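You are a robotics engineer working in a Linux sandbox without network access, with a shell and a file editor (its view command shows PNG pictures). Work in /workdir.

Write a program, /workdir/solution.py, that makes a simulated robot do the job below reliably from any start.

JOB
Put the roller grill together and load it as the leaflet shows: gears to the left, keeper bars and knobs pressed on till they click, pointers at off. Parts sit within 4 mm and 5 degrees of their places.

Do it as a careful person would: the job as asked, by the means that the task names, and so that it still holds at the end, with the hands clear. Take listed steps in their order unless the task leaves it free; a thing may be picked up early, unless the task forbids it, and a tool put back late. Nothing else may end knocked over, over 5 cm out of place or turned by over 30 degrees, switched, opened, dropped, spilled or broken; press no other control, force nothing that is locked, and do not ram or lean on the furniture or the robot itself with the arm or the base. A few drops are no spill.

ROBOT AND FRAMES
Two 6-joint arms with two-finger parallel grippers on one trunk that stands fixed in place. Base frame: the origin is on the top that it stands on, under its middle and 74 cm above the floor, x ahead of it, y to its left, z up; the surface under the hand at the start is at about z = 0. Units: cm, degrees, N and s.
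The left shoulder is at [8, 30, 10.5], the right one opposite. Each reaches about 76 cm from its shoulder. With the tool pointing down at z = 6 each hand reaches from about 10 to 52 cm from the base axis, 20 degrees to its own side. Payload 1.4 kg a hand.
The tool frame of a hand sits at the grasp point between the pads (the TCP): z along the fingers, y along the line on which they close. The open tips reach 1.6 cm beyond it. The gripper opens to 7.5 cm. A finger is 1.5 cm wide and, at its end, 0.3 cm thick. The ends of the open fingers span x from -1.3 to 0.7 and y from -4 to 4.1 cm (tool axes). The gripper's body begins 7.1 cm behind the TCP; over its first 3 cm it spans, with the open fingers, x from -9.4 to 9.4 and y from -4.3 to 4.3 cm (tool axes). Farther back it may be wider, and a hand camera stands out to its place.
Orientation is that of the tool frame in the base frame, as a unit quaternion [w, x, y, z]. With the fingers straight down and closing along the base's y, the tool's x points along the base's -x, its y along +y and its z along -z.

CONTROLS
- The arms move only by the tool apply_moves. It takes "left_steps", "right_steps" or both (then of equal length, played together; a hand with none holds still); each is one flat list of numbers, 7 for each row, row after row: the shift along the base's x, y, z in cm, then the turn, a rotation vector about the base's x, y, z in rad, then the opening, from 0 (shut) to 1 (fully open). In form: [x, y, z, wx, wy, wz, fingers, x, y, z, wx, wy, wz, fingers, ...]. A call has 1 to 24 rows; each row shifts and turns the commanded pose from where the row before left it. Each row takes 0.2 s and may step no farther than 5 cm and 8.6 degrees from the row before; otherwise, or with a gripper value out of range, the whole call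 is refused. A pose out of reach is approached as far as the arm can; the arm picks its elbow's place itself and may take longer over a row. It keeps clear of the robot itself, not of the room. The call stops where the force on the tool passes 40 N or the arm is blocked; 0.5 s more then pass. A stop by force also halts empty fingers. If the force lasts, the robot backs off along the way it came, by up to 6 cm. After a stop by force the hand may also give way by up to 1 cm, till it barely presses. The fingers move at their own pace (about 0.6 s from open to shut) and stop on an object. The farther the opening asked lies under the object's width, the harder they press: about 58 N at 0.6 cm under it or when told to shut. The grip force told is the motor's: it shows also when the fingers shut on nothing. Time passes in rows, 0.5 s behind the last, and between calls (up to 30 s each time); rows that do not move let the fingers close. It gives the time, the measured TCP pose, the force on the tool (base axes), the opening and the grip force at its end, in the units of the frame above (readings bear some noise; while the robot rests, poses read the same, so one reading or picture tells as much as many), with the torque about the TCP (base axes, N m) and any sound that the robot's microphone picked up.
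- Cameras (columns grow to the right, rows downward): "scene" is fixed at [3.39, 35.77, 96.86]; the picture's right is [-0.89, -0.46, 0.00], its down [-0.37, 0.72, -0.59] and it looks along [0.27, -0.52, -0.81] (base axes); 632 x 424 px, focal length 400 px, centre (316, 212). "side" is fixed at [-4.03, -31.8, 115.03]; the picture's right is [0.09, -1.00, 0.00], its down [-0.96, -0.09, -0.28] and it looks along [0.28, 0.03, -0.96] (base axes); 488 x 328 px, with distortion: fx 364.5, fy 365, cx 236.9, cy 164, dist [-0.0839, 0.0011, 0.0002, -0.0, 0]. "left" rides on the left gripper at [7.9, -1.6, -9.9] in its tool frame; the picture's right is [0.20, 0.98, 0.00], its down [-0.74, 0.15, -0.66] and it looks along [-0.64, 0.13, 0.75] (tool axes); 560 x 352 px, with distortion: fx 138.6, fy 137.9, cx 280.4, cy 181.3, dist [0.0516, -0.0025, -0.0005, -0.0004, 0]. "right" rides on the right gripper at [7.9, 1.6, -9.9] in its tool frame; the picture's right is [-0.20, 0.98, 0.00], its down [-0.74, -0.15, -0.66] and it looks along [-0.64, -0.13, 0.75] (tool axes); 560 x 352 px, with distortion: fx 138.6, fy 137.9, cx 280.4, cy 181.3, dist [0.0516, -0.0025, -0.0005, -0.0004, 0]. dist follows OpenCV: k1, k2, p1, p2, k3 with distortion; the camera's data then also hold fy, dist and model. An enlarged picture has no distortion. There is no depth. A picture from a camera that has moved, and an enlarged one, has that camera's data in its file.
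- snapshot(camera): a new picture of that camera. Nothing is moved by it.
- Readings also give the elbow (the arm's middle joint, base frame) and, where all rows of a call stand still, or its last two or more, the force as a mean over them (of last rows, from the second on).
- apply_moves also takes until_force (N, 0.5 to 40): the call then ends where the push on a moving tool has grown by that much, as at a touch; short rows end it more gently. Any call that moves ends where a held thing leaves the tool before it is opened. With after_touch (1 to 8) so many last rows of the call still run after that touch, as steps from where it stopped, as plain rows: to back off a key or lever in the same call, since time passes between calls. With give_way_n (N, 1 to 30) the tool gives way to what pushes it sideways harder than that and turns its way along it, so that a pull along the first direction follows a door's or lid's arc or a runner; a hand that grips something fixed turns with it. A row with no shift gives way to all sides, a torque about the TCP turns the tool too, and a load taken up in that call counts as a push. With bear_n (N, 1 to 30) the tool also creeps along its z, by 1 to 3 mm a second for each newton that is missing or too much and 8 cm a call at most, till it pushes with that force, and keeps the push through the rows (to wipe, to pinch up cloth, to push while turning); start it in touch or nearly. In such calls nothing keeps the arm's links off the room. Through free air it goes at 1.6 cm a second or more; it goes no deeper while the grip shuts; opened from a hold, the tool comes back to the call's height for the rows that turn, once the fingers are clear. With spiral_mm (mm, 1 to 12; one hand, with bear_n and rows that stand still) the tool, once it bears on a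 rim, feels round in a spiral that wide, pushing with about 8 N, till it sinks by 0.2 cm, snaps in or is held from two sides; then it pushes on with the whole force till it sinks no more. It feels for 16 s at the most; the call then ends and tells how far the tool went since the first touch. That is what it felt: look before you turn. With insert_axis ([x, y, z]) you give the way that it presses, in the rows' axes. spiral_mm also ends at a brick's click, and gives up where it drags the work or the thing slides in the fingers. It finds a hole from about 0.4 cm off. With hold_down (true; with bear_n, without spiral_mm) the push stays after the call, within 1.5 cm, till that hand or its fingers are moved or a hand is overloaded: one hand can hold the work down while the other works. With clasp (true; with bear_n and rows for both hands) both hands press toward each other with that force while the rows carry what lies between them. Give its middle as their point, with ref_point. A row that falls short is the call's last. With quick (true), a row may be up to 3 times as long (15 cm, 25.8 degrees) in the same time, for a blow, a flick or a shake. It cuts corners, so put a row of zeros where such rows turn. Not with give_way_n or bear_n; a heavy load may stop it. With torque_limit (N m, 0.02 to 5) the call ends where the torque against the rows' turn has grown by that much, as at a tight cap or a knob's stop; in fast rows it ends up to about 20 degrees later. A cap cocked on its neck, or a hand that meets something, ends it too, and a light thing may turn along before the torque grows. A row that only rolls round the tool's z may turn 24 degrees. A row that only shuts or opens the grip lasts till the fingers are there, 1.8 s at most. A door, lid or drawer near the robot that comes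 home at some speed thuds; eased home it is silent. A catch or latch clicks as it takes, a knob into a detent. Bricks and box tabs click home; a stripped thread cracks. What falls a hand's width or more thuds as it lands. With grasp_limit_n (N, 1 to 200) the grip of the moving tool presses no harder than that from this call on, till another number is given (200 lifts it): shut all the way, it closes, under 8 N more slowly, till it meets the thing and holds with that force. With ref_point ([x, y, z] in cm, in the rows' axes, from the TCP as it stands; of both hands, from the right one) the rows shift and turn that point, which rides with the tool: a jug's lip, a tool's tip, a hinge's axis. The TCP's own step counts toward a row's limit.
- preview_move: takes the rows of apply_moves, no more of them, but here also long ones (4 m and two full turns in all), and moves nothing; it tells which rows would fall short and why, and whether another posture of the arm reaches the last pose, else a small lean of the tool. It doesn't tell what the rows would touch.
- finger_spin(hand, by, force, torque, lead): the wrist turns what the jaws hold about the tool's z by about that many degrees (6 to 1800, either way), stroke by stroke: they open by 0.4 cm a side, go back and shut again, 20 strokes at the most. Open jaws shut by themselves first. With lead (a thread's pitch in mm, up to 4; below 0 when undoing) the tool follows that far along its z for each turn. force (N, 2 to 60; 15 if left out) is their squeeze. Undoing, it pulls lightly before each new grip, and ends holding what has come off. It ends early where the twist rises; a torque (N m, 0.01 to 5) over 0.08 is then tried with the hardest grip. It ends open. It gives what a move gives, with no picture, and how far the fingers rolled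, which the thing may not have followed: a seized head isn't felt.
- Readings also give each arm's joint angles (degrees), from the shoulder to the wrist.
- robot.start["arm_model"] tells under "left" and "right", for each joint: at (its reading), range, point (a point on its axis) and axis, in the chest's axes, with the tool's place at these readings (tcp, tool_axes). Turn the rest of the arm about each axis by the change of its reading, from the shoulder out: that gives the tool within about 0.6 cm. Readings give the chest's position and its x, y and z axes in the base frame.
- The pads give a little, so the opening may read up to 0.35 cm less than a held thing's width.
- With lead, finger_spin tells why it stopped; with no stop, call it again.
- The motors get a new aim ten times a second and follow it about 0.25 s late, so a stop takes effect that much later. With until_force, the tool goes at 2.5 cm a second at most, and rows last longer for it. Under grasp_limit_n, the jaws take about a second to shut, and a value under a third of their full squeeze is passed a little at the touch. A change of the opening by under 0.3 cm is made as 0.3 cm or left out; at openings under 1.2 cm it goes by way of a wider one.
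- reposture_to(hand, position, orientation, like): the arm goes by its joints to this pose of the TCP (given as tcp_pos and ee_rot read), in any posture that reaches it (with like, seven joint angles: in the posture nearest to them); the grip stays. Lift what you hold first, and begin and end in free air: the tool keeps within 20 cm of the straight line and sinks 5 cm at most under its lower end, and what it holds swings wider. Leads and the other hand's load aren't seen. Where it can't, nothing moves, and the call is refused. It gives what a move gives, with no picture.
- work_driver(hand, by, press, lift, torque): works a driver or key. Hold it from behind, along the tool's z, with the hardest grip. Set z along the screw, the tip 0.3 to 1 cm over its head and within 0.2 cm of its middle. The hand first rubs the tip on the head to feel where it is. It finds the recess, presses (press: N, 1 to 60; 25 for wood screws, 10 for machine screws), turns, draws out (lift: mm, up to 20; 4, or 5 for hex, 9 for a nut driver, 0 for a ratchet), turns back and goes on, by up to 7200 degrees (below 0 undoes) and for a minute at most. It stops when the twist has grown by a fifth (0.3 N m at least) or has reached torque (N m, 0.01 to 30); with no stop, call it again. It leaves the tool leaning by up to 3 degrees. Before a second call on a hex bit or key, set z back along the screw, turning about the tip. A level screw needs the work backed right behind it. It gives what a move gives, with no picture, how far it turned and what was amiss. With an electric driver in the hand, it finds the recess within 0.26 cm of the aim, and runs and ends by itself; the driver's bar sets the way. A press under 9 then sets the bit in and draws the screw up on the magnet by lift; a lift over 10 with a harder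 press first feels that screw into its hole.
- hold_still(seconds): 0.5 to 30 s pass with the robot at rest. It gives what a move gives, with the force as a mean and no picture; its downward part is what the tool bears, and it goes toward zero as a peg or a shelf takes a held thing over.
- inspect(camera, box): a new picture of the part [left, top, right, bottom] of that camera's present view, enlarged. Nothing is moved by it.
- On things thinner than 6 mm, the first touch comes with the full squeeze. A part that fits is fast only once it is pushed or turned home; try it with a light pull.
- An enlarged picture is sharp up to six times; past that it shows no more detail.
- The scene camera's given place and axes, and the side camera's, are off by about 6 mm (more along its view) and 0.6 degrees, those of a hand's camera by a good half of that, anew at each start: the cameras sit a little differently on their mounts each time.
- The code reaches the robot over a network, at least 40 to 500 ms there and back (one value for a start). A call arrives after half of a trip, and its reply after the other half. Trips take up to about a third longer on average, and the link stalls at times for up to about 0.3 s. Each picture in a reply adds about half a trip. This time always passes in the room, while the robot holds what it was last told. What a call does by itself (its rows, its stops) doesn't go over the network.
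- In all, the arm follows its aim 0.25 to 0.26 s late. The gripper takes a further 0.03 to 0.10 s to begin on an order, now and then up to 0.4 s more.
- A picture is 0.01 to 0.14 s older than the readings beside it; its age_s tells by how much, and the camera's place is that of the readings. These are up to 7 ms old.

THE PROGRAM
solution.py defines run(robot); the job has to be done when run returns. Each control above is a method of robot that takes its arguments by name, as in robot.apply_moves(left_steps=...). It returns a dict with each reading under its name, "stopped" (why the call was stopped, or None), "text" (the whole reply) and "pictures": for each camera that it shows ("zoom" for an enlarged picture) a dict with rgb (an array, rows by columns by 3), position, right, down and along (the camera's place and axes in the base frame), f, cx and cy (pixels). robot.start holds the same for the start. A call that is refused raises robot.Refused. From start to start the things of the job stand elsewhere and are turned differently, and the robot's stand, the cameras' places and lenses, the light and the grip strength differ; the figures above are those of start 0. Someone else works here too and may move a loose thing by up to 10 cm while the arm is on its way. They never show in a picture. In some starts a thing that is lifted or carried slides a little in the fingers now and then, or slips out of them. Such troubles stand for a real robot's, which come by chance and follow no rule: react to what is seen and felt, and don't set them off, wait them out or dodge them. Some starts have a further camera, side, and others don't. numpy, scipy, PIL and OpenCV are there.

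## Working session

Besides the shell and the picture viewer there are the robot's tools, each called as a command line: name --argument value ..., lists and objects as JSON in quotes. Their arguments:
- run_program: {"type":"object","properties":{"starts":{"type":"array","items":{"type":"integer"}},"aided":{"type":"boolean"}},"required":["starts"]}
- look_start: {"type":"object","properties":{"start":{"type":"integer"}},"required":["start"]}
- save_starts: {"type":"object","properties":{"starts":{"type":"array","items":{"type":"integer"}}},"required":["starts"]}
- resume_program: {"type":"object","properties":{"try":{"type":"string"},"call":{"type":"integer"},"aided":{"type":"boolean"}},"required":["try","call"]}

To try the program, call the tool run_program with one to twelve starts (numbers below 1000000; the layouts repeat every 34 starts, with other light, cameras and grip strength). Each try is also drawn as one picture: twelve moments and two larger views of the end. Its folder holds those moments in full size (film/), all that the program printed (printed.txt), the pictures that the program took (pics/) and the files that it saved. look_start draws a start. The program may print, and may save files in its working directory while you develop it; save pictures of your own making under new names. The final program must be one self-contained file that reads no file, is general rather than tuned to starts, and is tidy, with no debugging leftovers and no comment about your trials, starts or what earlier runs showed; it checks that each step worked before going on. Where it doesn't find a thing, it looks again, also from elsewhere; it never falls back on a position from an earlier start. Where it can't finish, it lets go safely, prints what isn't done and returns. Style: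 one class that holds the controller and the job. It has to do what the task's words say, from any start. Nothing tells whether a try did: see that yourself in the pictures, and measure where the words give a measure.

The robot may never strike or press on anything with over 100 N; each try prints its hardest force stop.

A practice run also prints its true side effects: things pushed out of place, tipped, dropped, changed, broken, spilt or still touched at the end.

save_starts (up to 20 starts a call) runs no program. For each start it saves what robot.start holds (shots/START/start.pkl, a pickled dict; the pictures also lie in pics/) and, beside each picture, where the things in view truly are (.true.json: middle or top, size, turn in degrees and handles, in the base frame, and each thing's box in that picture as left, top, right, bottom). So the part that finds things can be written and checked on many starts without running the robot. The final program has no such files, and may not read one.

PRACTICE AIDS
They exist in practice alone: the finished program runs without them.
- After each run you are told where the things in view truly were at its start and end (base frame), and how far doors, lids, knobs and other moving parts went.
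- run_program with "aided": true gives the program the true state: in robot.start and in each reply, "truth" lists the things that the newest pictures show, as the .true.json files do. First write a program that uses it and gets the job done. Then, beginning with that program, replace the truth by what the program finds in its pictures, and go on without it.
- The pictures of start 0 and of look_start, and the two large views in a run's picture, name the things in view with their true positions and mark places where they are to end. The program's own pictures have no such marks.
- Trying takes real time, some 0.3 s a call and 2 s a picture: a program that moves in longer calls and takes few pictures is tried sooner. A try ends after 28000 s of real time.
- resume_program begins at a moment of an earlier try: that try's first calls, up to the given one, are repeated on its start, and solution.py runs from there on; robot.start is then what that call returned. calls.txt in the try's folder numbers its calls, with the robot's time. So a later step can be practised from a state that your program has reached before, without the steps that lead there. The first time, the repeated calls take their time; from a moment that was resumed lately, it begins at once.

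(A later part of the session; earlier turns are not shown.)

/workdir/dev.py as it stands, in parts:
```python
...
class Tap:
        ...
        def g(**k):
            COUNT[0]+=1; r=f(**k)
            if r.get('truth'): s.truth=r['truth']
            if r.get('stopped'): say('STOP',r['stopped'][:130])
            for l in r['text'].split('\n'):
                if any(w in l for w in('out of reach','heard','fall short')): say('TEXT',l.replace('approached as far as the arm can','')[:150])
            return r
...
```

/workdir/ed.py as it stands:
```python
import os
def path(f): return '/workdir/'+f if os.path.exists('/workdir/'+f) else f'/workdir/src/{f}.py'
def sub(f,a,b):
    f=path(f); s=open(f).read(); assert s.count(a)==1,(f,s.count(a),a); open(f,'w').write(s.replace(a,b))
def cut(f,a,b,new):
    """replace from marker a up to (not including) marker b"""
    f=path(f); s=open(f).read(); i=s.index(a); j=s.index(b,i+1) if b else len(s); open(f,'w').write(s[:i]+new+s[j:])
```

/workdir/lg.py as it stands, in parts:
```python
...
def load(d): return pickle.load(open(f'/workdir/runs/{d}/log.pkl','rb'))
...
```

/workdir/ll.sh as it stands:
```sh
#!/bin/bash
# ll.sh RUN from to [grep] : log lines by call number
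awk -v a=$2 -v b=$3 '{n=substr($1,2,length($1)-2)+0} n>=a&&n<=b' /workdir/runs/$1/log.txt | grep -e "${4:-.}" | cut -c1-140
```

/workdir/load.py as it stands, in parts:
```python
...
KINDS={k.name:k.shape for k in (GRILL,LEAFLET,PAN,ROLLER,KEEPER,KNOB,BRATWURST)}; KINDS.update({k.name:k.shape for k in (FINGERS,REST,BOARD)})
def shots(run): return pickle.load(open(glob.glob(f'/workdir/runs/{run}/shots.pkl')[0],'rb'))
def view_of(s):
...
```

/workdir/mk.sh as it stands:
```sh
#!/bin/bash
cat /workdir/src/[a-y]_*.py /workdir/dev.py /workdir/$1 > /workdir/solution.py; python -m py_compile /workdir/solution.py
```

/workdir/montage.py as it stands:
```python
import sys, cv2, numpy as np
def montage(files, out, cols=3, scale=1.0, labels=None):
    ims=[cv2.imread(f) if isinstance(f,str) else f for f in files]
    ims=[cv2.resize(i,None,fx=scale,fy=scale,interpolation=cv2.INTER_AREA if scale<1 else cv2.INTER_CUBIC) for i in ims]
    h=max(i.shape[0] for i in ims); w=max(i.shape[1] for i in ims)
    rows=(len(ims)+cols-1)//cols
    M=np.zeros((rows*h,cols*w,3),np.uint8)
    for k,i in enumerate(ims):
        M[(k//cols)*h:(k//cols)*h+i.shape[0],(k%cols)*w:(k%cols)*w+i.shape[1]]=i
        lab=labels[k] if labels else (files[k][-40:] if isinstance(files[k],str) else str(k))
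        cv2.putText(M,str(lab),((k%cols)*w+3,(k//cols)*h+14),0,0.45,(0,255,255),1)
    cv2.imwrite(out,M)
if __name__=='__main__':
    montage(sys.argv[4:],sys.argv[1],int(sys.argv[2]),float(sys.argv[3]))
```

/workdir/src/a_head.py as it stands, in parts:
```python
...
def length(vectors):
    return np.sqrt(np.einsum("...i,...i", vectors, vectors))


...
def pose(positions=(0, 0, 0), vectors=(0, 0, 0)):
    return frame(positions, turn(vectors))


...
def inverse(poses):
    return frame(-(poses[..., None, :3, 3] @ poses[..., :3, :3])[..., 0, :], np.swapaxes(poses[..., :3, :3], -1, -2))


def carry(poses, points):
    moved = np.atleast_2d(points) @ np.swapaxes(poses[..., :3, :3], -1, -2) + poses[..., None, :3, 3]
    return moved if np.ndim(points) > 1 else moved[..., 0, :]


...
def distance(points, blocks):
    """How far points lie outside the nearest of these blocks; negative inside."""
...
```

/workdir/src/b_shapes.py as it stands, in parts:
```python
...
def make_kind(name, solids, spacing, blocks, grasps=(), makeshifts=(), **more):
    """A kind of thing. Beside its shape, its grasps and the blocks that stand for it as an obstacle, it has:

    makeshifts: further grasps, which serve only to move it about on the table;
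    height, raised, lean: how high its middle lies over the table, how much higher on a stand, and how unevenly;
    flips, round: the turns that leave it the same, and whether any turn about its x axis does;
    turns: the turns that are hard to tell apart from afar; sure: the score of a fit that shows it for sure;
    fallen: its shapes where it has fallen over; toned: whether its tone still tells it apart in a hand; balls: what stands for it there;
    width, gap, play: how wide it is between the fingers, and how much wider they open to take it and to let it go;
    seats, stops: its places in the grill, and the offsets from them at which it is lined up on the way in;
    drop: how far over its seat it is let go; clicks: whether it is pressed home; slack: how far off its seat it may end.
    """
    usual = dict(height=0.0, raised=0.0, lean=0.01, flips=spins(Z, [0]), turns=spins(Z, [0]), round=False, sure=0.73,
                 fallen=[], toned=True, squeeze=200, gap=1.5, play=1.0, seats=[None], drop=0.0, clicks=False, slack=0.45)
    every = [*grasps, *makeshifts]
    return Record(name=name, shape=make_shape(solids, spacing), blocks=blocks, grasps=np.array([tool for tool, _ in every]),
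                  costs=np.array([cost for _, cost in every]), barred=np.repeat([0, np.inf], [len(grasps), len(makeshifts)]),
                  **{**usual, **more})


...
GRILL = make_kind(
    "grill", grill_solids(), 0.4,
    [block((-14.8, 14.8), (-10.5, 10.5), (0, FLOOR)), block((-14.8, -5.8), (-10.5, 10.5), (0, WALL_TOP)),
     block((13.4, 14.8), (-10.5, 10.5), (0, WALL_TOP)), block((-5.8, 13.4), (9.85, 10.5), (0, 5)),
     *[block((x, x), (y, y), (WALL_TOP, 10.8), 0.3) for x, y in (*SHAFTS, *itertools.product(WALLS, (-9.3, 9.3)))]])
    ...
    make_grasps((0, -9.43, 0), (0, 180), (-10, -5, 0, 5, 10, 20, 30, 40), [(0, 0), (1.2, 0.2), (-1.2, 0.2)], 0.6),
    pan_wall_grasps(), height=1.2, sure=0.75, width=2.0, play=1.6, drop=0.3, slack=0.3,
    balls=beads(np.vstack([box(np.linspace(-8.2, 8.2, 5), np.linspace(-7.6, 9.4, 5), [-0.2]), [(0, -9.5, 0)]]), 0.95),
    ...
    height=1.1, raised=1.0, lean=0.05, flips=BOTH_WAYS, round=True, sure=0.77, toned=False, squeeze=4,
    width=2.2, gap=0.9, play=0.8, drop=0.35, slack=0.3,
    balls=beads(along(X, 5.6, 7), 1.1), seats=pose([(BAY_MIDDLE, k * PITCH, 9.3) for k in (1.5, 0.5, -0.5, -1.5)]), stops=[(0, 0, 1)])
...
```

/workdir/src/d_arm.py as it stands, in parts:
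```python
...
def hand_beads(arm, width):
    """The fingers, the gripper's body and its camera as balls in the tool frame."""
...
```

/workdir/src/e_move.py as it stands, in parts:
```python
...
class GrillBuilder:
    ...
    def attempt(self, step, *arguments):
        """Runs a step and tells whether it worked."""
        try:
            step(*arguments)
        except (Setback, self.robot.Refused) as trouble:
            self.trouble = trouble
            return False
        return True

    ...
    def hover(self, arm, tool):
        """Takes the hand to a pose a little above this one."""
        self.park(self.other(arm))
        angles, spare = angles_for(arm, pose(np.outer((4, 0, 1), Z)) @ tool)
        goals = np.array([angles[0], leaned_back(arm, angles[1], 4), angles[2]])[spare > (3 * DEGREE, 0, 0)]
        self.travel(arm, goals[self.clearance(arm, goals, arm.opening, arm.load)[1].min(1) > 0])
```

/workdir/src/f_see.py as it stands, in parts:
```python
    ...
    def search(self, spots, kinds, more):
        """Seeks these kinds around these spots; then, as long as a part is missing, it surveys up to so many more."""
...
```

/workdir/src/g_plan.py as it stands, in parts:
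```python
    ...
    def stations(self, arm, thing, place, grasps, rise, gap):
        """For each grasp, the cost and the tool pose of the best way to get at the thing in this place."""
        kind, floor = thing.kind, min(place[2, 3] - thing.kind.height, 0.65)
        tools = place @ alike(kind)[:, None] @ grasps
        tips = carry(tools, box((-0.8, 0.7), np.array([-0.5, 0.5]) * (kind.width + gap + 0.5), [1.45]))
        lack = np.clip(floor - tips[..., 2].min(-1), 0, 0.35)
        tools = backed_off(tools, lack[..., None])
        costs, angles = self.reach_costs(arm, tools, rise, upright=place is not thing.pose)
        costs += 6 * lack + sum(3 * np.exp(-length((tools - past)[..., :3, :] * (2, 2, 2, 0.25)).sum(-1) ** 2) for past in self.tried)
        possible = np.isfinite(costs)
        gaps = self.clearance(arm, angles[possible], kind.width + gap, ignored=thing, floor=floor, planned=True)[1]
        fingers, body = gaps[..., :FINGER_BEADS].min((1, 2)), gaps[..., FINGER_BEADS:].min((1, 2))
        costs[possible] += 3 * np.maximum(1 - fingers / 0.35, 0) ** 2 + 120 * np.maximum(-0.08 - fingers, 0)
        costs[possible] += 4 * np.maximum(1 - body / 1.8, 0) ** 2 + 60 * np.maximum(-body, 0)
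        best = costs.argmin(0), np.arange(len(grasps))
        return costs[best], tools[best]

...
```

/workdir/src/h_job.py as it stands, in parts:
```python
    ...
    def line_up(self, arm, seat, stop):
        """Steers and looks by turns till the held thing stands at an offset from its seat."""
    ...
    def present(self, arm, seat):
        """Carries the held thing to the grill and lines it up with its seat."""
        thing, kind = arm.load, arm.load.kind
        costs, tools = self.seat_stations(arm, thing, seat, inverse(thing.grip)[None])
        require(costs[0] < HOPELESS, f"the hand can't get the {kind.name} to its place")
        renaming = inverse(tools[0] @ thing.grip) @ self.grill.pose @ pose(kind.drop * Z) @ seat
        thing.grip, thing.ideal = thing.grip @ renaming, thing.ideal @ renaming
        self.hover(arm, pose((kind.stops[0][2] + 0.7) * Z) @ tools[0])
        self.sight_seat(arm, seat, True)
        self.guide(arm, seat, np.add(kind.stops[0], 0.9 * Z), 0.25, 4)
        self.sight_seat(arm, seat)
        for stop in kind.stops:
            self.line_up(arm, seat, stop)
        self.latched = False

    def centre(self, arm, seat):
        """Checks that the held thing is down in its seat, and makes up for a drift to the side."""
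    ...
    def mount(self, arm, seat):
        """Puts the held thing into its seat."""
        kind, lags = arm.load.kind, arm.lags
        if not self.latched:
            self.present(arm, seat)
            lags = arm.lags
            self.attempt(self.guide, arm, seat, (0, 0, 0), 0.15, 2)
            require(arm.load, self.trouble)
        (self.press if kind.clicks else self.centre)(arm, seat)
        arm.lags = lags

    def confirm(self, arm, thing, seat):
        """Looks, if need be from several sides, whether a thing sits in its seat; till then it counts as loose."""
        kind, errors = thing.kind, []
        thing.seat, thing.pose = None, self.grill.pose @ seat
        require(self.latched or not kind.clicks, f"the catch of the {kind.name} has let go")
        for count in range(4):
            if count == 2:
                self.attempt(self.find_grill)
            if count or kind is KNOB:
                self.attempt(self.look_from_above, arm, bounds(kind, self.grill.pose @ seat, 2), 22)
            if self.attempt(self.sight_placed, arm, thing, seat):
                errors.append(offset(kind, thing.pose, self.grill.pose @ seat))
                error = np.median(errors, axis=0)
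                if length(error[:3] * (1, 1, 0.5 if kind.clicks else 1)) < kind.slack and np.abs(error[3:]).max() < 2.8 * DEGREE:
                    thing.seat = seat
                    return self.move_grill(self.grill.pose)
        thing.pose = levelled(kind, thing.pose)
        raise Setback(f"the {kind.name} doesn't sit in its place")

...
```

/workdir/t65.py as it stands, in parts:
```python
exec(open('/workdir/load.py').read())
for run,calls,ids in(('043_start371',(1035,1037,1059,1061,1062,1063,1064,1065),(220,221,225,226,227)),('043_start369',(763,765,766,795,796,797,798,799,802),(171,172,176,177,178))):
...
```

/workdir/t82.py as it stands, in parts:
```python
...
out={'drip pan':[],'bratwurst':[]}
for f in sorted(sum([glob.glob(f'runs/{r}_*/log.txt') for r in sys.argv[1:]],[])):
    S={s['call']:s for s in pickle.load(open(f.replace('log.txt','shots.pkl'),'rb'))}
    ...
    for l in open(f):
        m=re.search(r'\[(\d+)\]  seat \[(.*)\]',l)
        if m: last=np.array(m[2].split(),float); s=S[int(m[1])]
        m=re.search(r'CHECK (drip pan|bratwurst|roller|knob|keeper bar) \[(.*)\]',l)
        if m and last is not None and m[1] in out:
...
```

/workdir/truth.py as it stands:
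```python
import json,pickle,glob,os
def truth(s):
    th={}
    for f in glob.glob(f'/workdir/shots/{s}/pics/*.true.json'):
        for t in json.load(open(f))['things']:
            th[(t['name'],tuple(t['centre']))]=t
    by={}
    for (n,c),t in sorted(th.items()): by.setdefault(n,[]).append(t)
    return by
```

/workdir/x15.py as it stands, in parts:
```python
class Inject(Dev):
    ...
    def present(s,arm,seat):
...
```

View /workdir/m.png

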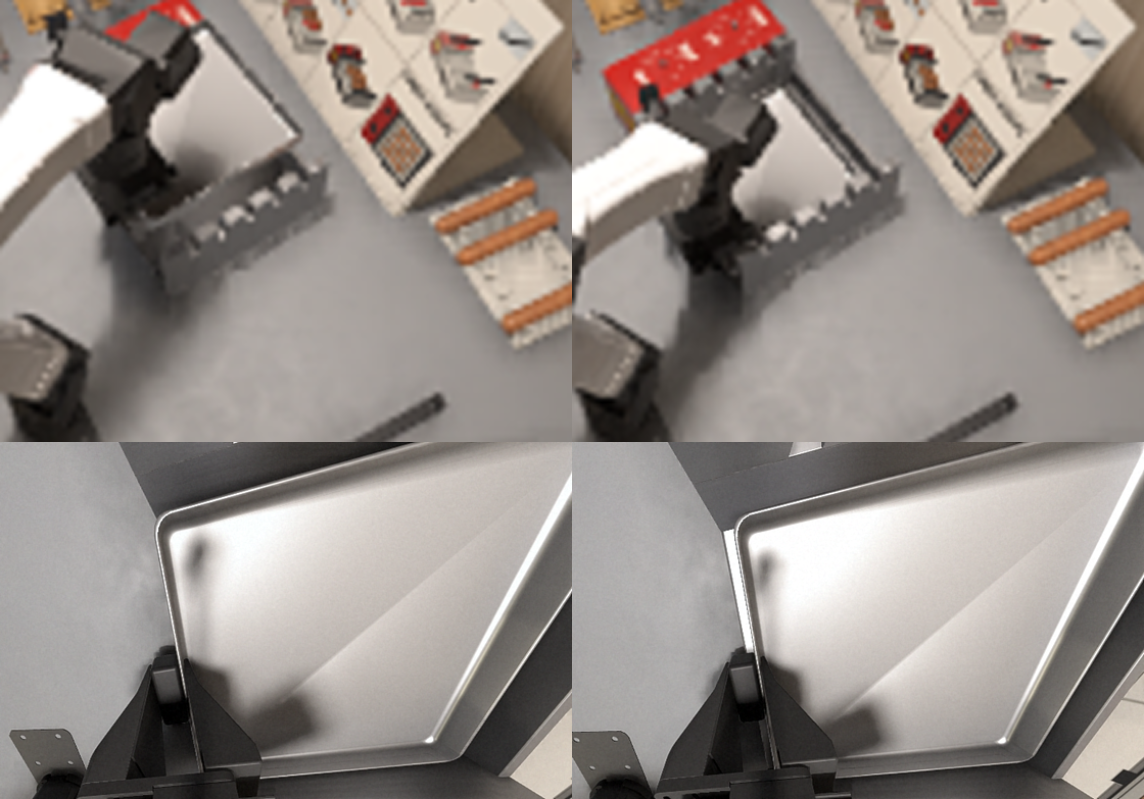

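```bash
cd /workdir; cat load.py | head -20; cat > t84.py <<'EOF'
import glob,re,numpy as np,sys,pickle
exec(open('/workdir/load.py').read()) if False else None
src=''.join(open(f).read() for f in sorted(glob.glob('/workdir/src/[a-d]_*.py'))); exec(src)
np.set_printoptions(precision=2,suppress=True,linewidth=200)
rows=[]
for f in sorted(sum([glob.glob(f'runs/{r}_*/log.txt') for r in sys.argv[1:]],[])):
    S={s['call']:s for s in pickle.load(open(f.replace('log.txt','shots.pkl'),'rb'))}
    F=[];t0=None;st=0
    for l in open(f):
        m=re.search(r'PLAN drip pan (\w+) ([\d.]+)',l)
        if m: cost=float(m[2])
        if 'MOUNT' in l and t0 is None: t0=int(l[1:l.index(']')])
        m=re.search(r'steer .* F \[([^\]]*)\]',l)
        if m and t0: F.append(np.array(m[1].split(),float))
        st+=bool(t0) and 'SETTLE' in l
        m=re.search(r'\[(\d+)\]  seat \[(.*)\]',l)
        if m: s=S[int(m[1])]
        if 'CHECK drip' in l: break
    G=inverse([p for n,p,_ in s['things'] if n=='grill'][0]); H=G@s['hand']
    b=hand_beads(Record(mount=s['mount']),3.6)[48:]; g=distance(carry(H,b[:,:3]),GRILL.blocks)-b[:,3]
    rows.append((g.min(),f[5:-8],s['arm'],cost,'tx',H[0,0].round(1),'lean',H[0,2].round(2),'x',H[0,3].round(1),'bead',g.argmin(),'calls',int(l[1:l.index(']')])-t0,'Fxy',length(np.array(F)[:,:2]).max().round(),'settle',st))
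for r in sorted(rows)[:22]: print(round(r[0],2),*r[1:])
EOF
python t84.py 040 043 050 053
```

```text
import os; os.environ["OMP_NUM_THREADS"]=os.environ["OPENBLAS_NUM_THREADS"]="1"
import pickle,glob,time,sys
for _f in ('a_head','b_shapes','c_vision','d_arm'): exec(open(f'/workdir/src/{_f}.py').read())
from montage import montage
np.set_printoptions(precision=2,suppress=True,linewidth=190)
KINDS={k.name:k.shape for k in (GRILL,LEAFLET,PAN,ROLLER,KEEPER,KNOB,BRATWURST)}; KINDS.update({k.name:k.shape for k in (FINGERS,REST,BOARD)})
def shots(run): return pickle.load(open(glob.glob(f'/workdir/runs/{run}/shots.pkl')[0],'rb'))
def view_of(s):
    v=make_view(dict(f=s['f'],cx=s['centre'][0]+.5,cy=s['centre'][1]+.5,rgb=cv2.imdecode(s['png'],1)),s['eye'])
    v.screens=[(make_shape(gripper_solids(s['width']),20),s['hand'],0.25)]; return v
def brief(T): t=twist(T); return np.r_[t[:3],np.degrees(t[3:])]
def overlay(view,shape,place,screens=(),im=None,col=(0,255,0),z=1):
    if im is None: im=cv2.resize(np.ascontiguousarray((view.colours-25).astype(np.uint8)[:,:,::-1]),None,fx=z,fy=z,interpolation=cv2.INTER_CUBIC)
    l=seen_outline(view,shape,place,screens,700)
    for u in ((project(view,carry(inverse(view.eye)@place,l.points))+0.5)*z).astype(int): im[u[1],u[0]:u[0]+1+(z>1)]=col
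    return im
def true_pose(t):
    c=np.array(t['centre'],float)
    if t['name']=='roller grill': c[2]=0
    return pose(c,Z*np.radians(t['yaw']))
-0.57 053_start397 right 5.62 tx -1.0 lean -0.23 x 2.7 bead 18 calls 182 Fxy 19.0 settle 14
0.61 040_start50 right 2.75 tx 1.0 lean -0.06 x 3.7 bead 1 calls 51 Fxy 4.0 settle 0
0.61 043_start356 right 2.99 tx 1.0 lean -0.06 x 3.9 bead 0 calls 53 Fxy 4.0 settle 0
0.66 053_start399 right 2.44 tx -1.0 lean -0.11 x 2.6 bead 2 calls 43 Fxy 2.0 settle 0
0.7 040_start61 right 3.42 tx 1.0 lean -0.06 x 3.9 bead 1 calls 56 Fxy 4.0 settle 0
0.89 043_start350 right 1.69 tx 1.0 lean -0.07 x 4.0 bead 0 calls 46 Fxy 4.0 settle 0
0.95 043_start348 right 2.53 tx 0.9 lean -0.35 x 5.5 bead 32 calls 56 Fxy 4.0 settle 0
1.05 050_start387 right 0.93 tx 1.0 lean 0.02 x 4.9 bead 0 calls 51 Fxy 3.0 settle 0
1.1 040_start38 right 1.22 tx 1.0 lean 0.0 x 4.8 bead 0 calls 49 Fxy 4.0 settle 0
1.11 050_start395 right 0.68 tx 1.0 lean 0.01 x 4.9 bead 1 calls 49 Fxy 3.0 settle 0
1.14 040_start49 right 1.44 tx -1.0 lean -0.03 x 2.6 bead 2 calls 72 Fxy 3.0 settle 2
1.14 050_start386 right 1.05 tx 1.0 lean 0.01 x 4.9 bead 0 calls 52 Fxy 3.0 settle 0
1.14 050_start394 right 1.58 tx -1.0 lean -0.03 x 2.6 bead 2 calls 51 Fxy 2.0 settle 0
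1.15 053_start408 right 1.25 tx -1.0 lean -0.03 x 2.6 bead 2 calls 46 Fxy 3.0 settle 0
1.19 053_start407 right 0.74 tx 1.0 lean 0.01 x 4.9 bead 0 calls 51 Fxy 4.0 settle 0
1.21 040_start34 right 1.23 tx -1.0 lean -0.04 x 2.4 bead 3 calls 53 Fxy 3.0 settle 0
1.26 053_start413 right 0.86 tx 1.0 lean -0.09 x 4.9 bead 32 calls 57 Fxy 4.0 settle 0
1.29 043_start366 right 0.84 tx 1.0 lean 0.01 x 5.1 bead 1 calls 50 Fxy 4.0 settle 0
1.31 043_start367 right 1.08 tx 1.0 lean -0.07 x 4.9 bead 32 calls 61 Fxy 4.0 settle 0
1.33 050_start380 right 0.92 tx 1.0 lean 0.01 x 5.1 bead 0 calls 44 Fxy 4.0 settle 0
1.38 043_start354 left 1.26 tx 1.0 lean 0.05 x 5.4 bead 1 calls 60 Fxy 2.0 settle 0
1.41 043_start371 left 1.04 tx -1.0 lean 0.08 x 2.5 bead 32 calls 45 Fxy 3.0 settle 0
```

```bash
cd /workdir; grep -H "PLAN" runs/0{40,43,50,53}_*/log.txt | sed 's/runs.//; s/.log.txt//; s/drip pan/pan/; s/keeper bar/keeper/' | awk '$5>9.5' | awk '!s[$1$3]++' | cut -c1-130 | sed 's/_start/ /' ; ./ll.sh 053_start397 80 130 "PLAN\|drip\|fingers" | cut -c1-110 | head -24
```

```text
040 43:[417] PLAN roller left 9.52 [14.8 29.8 1.6 -98]
040 43:[426] PLAN roller left 10.89 [14.4 30.2 1.7 -98]
040 65:[591] PLAN knob left 13.15 [61.3 62.4 0.9 121] relay [20 -4.4 1 101]
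040 65:[598] PLAN knob left 12.52 [60.9 61.7 1.2 125] relay [20 -4.4 1 105]
040 65:[666] PLAN knob left 12.68 [61 61.6 1.4 126] relay [20 -4.4 1 126]
040 65:[928] PLAN bratwurst right 10.38 [64 -5.5 1.3 98]
040 65:[932] PLAN bratwurst right 10.46 [64.3 -5.7 0.9 99]
040 65:[962] PLAN bratwurst right 12.41 [66.1 -4.7 1 99]
043 348:[811] PLAN bratwurst right 13.62 [64.6 -27.7 1.1 173]
043 349:[363] PLAN roller left 10.68 [14.4 30.4 1.5 -98]
043 350:[507] PLAN knob left 9.64 [56.6 28.8 1.1 93] relay [14 10.5 1 133]
043 366:[710] PLAN bratwurst right 12.41 [66.6 -54.4 1.4 81]
043 370:[527] PLAN knob left 9.56 [60.4 16.1 1 122] relay [14 -12.6 1 62]
043 370:[713] PLAN bratwurst right 10.00 [56.8 -33.9 1.1 169]
043 371:[942] PLAN knob left 13.80 [61.3 61.7 1 127] relay [23 -4.2 1 107]
043 371:[950] PLAN knob left 13.74 [60.7 61.9 1.3 126] relay [8 63.8 1 126]
043 371:[1023] PLAN knob left 12.92 [62.8 56 1.2 -179] relay [17 -4.2 1 101]
043 371:[1028] PLAN knob left 13.94 [63.3 55.6 1.3 178] relay [17 -4.2 1 118]
043 371:[1048] PLAN knob left 15.57 [62.9 55.9 1.3 180] relay [17 -4.2 1 100]
043 371:[1053] PLAN knob left 24.90 [63.3 55.5 1.2 179] relay [17 -4.2 1 99]
043 371:[1235] PLAN bratwurst right 11.00 [64.1 -5.5 0.9 98]
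050 375:[511] PLAN knob left 9.79 [63.8 35.5 1.1 91] relay [14 8.3 1 -49]
050 375:[515] PLAN knob left 9.78 [63.7 36 1.1 93] relay [14 8.3 1 -47]
050 381:[128] PLAN pan right 9.86 [24.8 -27.1 0.8 -90] relay [24.8 -25.1 1.2 90]
050 381:[135] PLAN pan right 9.72 [24.3 -27.2 1 -90] relay [24.3 -25.2 1.2 90]
050 386:[507] PLAN knob left 9.79 [65.4 29.4 1 47] relay [14 -8.9 1 -73]
050 387:[459] PLAN keeper right 16.86 [31.5 23.6 0.5 -1]
050 387:[588] PLAN knob left 9.65 [63.5 27.1 1 136] relay [17 1.1 1 136]
050 394:[522] PLAN knob left 10.85 [64.8 16.8 1 96] relay [14 6.8 1 16]
050 394:[527] PLAN knob left 10.89 [65 17.1 0.4 94] relay [14 6.8 1 14]
053 406:[702] PLAN bratwurst right 9.58 [64.6 -49.3 1.2 80]
053 409:[512] PLAN knob left 9.76 [63.7 35.9 1 91] relay [14 8.5 1 -49]
053 411:[1000] PLAN bratwurst right 16.31 [30.6 -21.7 9.4 -91]
[87] FOUND knob[50.8 33.9 1 98]0.83 roll[34.7 23.7 2.5 -93]0.79 keep[31.1 -49.7 0.8 90]0.85 drip[26.6 -37.5 0.
[87] PLAN drip pan right 5.62 [26.6 -37.5 0.9 -91]
[95] PLAN drip pan right 5.62 [26.5 -37 1.1 -90]
[101]  v23 drip p 0.85/0.83 [0.21 0.03 0.09 -0.6 -0.9 -0.2]
[105]   fingers 0.00 -> 2.06 50.00
[107]  v24 drip p 0.85/0.52 [-0.14 0.04 -0.05 -0.3 -0.3 -0.2]
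[110]  v25 drip p 0.85/0.53 [0.04 0.02 -0.03 -0.3 -0 -0.3]
[114]  v26 drip p 0.84/0.53 [0.04 0.02 -0.04 -0.3 0.1 -0.2]
[118]  v27 drip p 0.84/0.53 [0.04 0.03 0 0 0.5 -0.2]
[121]  v28 drip p 0.84/0.53 [0.03 0.01 0.01 0.1 -0 -0.2]
```

```bash
cd /workdir; for r in 028 031 032 033 034 035 036 039 040 042 043 050 053; do n=$(ls -d runs/${r}_* 2>/dev/null | wc -l); echo "$r n=$n: $(for d in runs/${r}_*; do [ -f $d/log.txt ] && ! grep -q INJECT $d/log.txt && grep -h "slipped out" $d/log.txt | grep "send" | sed "s/.*the \(.*\) slipped.*@ \(.*\)/${d: -3}:\1(\2)/; s/ drive drive send//; s/mount present hover //; s/fetch //" ; done | tr '\n' ' ')"; done | cut -c1-400; sed -n 1,60p mock.py | cut -c1-160
```

```text
028 n=11: 
031 n=12: t14:keeper bar(lay_down hover travel drive send) t15:drip pan(travel drive send) t16:drip pan(lift drive send) 
032 n=1: 
033 n=1: 
034 n=2: 
035 n=1: 
036 n=1: 
039 n=1: 
040 n=10: t48:keeper bar(lift drive send) t48:bratwurst(travel drive send) t49:drip pan(travel drive send) t61:drip pan(lift drive send) t61:keeper bar(lift drive send) t61:keeper bar(lift drive send) t61:bratwurst(travel drive send) 
042 n=2: 
043 n=10: 356:bratwurst(lift) 
050 n=12: 
053 n=12: 399:keeper bar(travel) 399:bratwurst(lift) 399:bratwurst(lift) 407:keeper bar(lift) 411:bratwurst(travel) 
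import os; os.environ["OMP_NUM_THREADS"]=os.environ["OPENBLAS_NUM_THREADS"]="1"
import pickle,glob,time,sys
exec(''.join(open(_f).read() for _f in sorted(glob.glob('/workdir/src/[a-y]_*.py'))))
from truth import truth
np.set_printoptions(precision=1,suppress=True,linewidth=190)
NAMES={'roller grill':GRILL,'drip pan':PAN,'steel roller':ROLLER,'keeper bar':KEEPER,'dial knob':KNOB,'bratwurst':BRATWURST,'roller rest':REST,'sausage board':B
LEAF=pickle.load(open('/workdir/leaf.pkl','rb'))
def true_pose(t):
    c=np.array(t['centre'],float)
    if t['name']=='roller grill': c[2]=0
    if t['name'] in('roller rest','sausage board'): c[2]=0.33
    return pose(c,Z*np.radians(t['yaw']))
class Mock(GrillBuilder):
    def __init__(s,n):
        super().__init__(Record(start=pickle.load(open(f'/workdir/shots/{n}/start.pkl','rb'))))
        tr=truth(n); s.unseen=[]
        s.things=[make_thing(NAMES[k],true_pose(t)) for k,v in tr.items() for t in v if k in NAMES]
        s.grill=[t for t in s.things if t.kind is GRILL][0]
        for stand,part,h in((BOARD,BRATWURST,2),(REST,ROLLER,2.5)):
            up=[t.pose for t in s.loose(part) if t.pose[2,3]>h]
            if not s.loose(stand) and up: s.things.append(make_thing(stand,pose(np.mean([p[:3,3] for p in up],0)*(1,1,0)+0.33*Z,heading(up[0])*Z)))
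        x,y,a=LEAF[n]; s.things.append(make_thing(LEAFLET,pose((x,y,0),Z*np.radians(a))@spins(X,-30*DEGREE))); s.table=block((-6,74),(y+s.grill.pose[1,3])/2+np.
        for arm in s.arms: s.jump(arm,arm.parked)
    def jump(s,arm,q): arm.angles=q; arm.hand=tool_at(arm,q)
if __name__=='__main__':
  for n in map(int,sys.argv[1:]) if sys.argv[1:] else range(34):
    c=Mock(n); out=[]; t0=time.time()
    for kind in PARTS:
        o=kind.name[:2]+':'
        for seat in kind.seats:
            for hop in range(4):
                loose=c.loose(kind)
                if not loose: o+=' ?'; break
                try: p=c.plan(loose,seat)
                except Setback: o+=' FAIL'+str([t.pose[:2,3].round() for t in loose][0]); break
                o+=f' {p.arm.name[0].upper()}{p.totals.min():.0f}'
                if p.spot is not None: p.thing.pose=p.spot; o+='>'; continue
                p.thing.pose=c.grill.pose@seat; p.thing.seat=seat; break
        out.append(o.replace('> ','>'))
    print(n,' | '.join(out),f'{time.time()-t0:.0f}s',flush=True)
```

```bash
cd /workdir; (python mock.py $(seq 0 2 32) > mock_a.txt 2>&1 & python mock.py $(seq 1 2 33) > mock_b.txt 2>&1; wait); cat mock_a.txt mock_b.txt | sort -n > mock_old.txt; wc -l mock_old.txt
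```

```text
34 mock_old.txt
```

```bash
cd /workdir; cat > p25.py <<'EOF'
from ed import *
sub('g_plan','costs[possible] += 4 * np.maximum(1 - body / 1.8, 0) ** 2','costs[possible] += 9 * np.maximum(1 - body / 1.5, 0) ** 2')
sub('b_shapes','''    drop: how far over its seat it is let go; clicks: whether it is pressed home; slack: how far off its seat it may end.
''','''    drop, lead: how far over its seat it is let go, and how far towards the hand camera, from which it drifts away;
    clicks: whether it is pressed home; slack: how far off its seat it may end.
''')
sub('b_shapes','drop=0.0, clicks=False','drop=0.0, lead=0.0, clicks=False')
sub('b_shapes','play=1.6, drop=0.3, slack=0.3,','play=1.6, drop=0.3, lead=0.07, slack=0.28,')
sub('b_shapes','drop=0.35, slack=0.3,','drop=0.35, lead=0.07, slack=0.26,')
sub('h_job','"""Carries the held thing to the grill and lines it up with its seat."""','"""Carries the held thing to the grill, lines it up with its seat, and gives the pose to aim for."""')
sub('h_job','''        self.hover(arm, pose((kind.stops[0][2] + 0.7) * Z) @ tools[0])
''','''        seat = pose(kind.lead * (tools[0][:3, 0] @ self.grill.pose[:3, 0]) * X) @ seat
        self.hover(arm, pose((kind.stops[0][2] + 0.7) * Z) @ tools[0])
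''')
sub('h_job','''            self.line_up(arm, seat, stop)
        self.latched = False
''','''            self.line_up(arm, seat, stop)
        self.latched = False
        return seat
''')
sub('h_job','''            self.present(arm, seat)
''','''            seat = self.present(arm, seat)
''')
sub('h_job','''                error = np.median(errors, axis=0)
                if length(error[:3] * (1, 1, 0.5 if kind.clicks else 1)) < kind.slack and''','''                error, slack = np.median(errors, axis=0), kind.slack * (1 if errors[1:] else 0.75)
                if length(error[:3] * (1, 1, 0.5 if kind.clicks else 1)) < slack and''')
sub('e_move','''        """Runs a step and tells whether it worked."""''','''        """Runs a step and tells whether it worked. A picture or a posture that defeats the arithmetic is a setback, too."""''')
sub('e_move','except (Setback, self.robot.Refused) as trouble:','except (Setback, ValueError, self.robot.Refused) as trouble:')
EOF
python p25.py; (python mock.py $(seq 0 2 32) > mock_a.txt 2>&1 & python mock.py $(seq 1 2 33) > mock_b.txt 2>&1; wait); cat mock_a.txt mock_b.txt | sort -n > mock_new.txt; diff <(sed 's/ [0-9]*s$//' mock_old.txt) <(sed 's/ [0-9]*s$//' mock_new.txt) | grep '^[<>]' | sort -k2,2n -s | cut -c1-130
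```

```text
< 3 dr: R6>R1 | ro: R0 R1 R2 R2 L4 | ke: R0 R1 | kn: L2 L3 | br: R2 R2 R4 R5
> 3 dr: R5>R1 | ro: R0 R1 R2 R2 L4 | ke: R0 R1 | kn: L2 L3 | br: R2 R2 R4 R5
< 6 dr: R1 | ro: R1 R1 R2 L2 L2 | ke: R1 R0 | kn: L1 L1 | br: R2 R2 R2 R6
> 6 dr: R1 | ro: R1 R1 R2 L2 L2 | ke: R1 R0 | kn: L1 L1 | br: R2 R2 R2 R5
< 8 dr: R6 | ro: L1 L1 L1 L1 L1 | ke: R1 R0 | kn: L6>R1 L7 | br: R2 R2 R4 R14
> 8 dr: R6>R2 | ro: L1 L1 L1 L1 L1 | ke: R1 R0 | kn: L6>R1 L7 | br: R2 R2 R4 R15
< 9 dr: R1 | ro: L2 L1 L1 L1 L10 | ke: R1 R0 | kn: L1 L2 | br: R2 R2 R2 R2
> 9 dr: R0 | ro: L2 L1 L1 L1 L10>R0 | ke: R1 R0 | kn: L1 L2 | br: R2 R2 R2 R2
< 10 dr: R1 | ro: L1 L1 L1 L1 L2 | ke: R2 R0 | kn: L3 L13>L0 | br: R2 R2 R2 R2
> 10 dr: R1 | ro: L1 L1 L1 L1 L2 | ke: R2 R0 | kn: L3 L14>L0 | br: R2 R2 R2 R2
< 14 dr: L1 | ro: L0 L1 L1 L1 L1 | ke: R4>L0 R5>L0 | kn: L3 L7 | br: L3 L4 R6 R4
> 14 dr: L1 | ro: L0 L1 L1 L1 L1 | ke: R4>L0 R4>L0 | kn: L3 L9 | br: L3 L4 R5 R4
< 16 dr: R2 | ro: L1 L1 L1 L1 L4 | ke: R1 R0 | kn: L4 L3 | br: R2 R2 R2 R2
> 16 dr: R1 | ro: L1 L1 L1 L1 L5 | ke: R1 R0 | kn: L4 L3 | br: R2 R2 R2 R2
< 23 dr: R6 | ro: R1 L2 L1 L1 L1 | ke: R0 R0 | kn: L1 L4 | br: R2 R3 R3 R3
> 23 dr: R6>R1 | ro: R1 L2 L1 L1 L1 | ke: R0 R0 | kn: L1 L4 | br: R2 R3 R3 R3
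< 25 dr: R2 | ro: R1 R1 R2 R2 R4 | ke: R0 R0 | kn: L2 L7>R0 | br: R2 R2 R2 R6
> 25 dr: R3 | ro: R1 R1 R2 R2 R4 | ke: R0 R0 | kn: L2 L7>R0 | br: R2 R2 R2 R6
< 28 dr: R1 | ro: L1 L1 L1 L1 L5>R1 | ke: R5 R0 | kn: L2 L4 | br: R4 R3 R3 R3
> 28 dr: R1 | ro: L1 L1 L1 L1 L5>R1 | ke: R4>L0 R1 | kn: L2 L4 | br: R4 R3 R3 R3
< 29 dr: R8>R1 | ro: L1 L1 L1 L1 L5 | ke: R1 R0 | kn: L3 L7>L1 | br: R1 R2 R2 R3
> 29 dr: R8>R1 | ro: L1 L1 L1 L1 L5 | ke: R1 R0 | kn: L3 L7>R1 | br: R1 R2 R2 R3
< 30 dr: R2 | ro: R1 R1 R2 R2 L2 | ke: R0 R0 | kn: L5>R1 L9>R1 | br: R2 R2 R3 R10
> 30 dr: R1 | ro: R1 R1 R2 R2 L2 | ke: R0 R0 | kn: L5>R0 L10>R1 | br: R2 R2 R3 R10
< 31 dr: R6>L1 | ro: L0 L1 L1 L1 L1 | ke: R4>L0 R1 | kn: L12>L0 L22>L0 | br: L3 R5 R4 R11
> 31 dr: R6>L1 | ro: L0 L1 L1 L1 L1 | ke: R4>L0 R1 | kn: L12>L0 L26>L0 | br: L3 R5 R4 R11
< 33 dr: R6>R1 | ro: L3 L2 L2 L1 L1 | ke: R1 R0 | kn: L2 L8>L0 | br: R2 R2 R2 R3
> 33 dr: R6>R1 | ro: L3 L2 L2 L1 L1 | ke: R1 R0 | kn: L2 L9>L0 | br: R2 R2 R2 R3
```

```bash
cd /workdir; ./mk.sh x0.py
```

```text
(no output)
```

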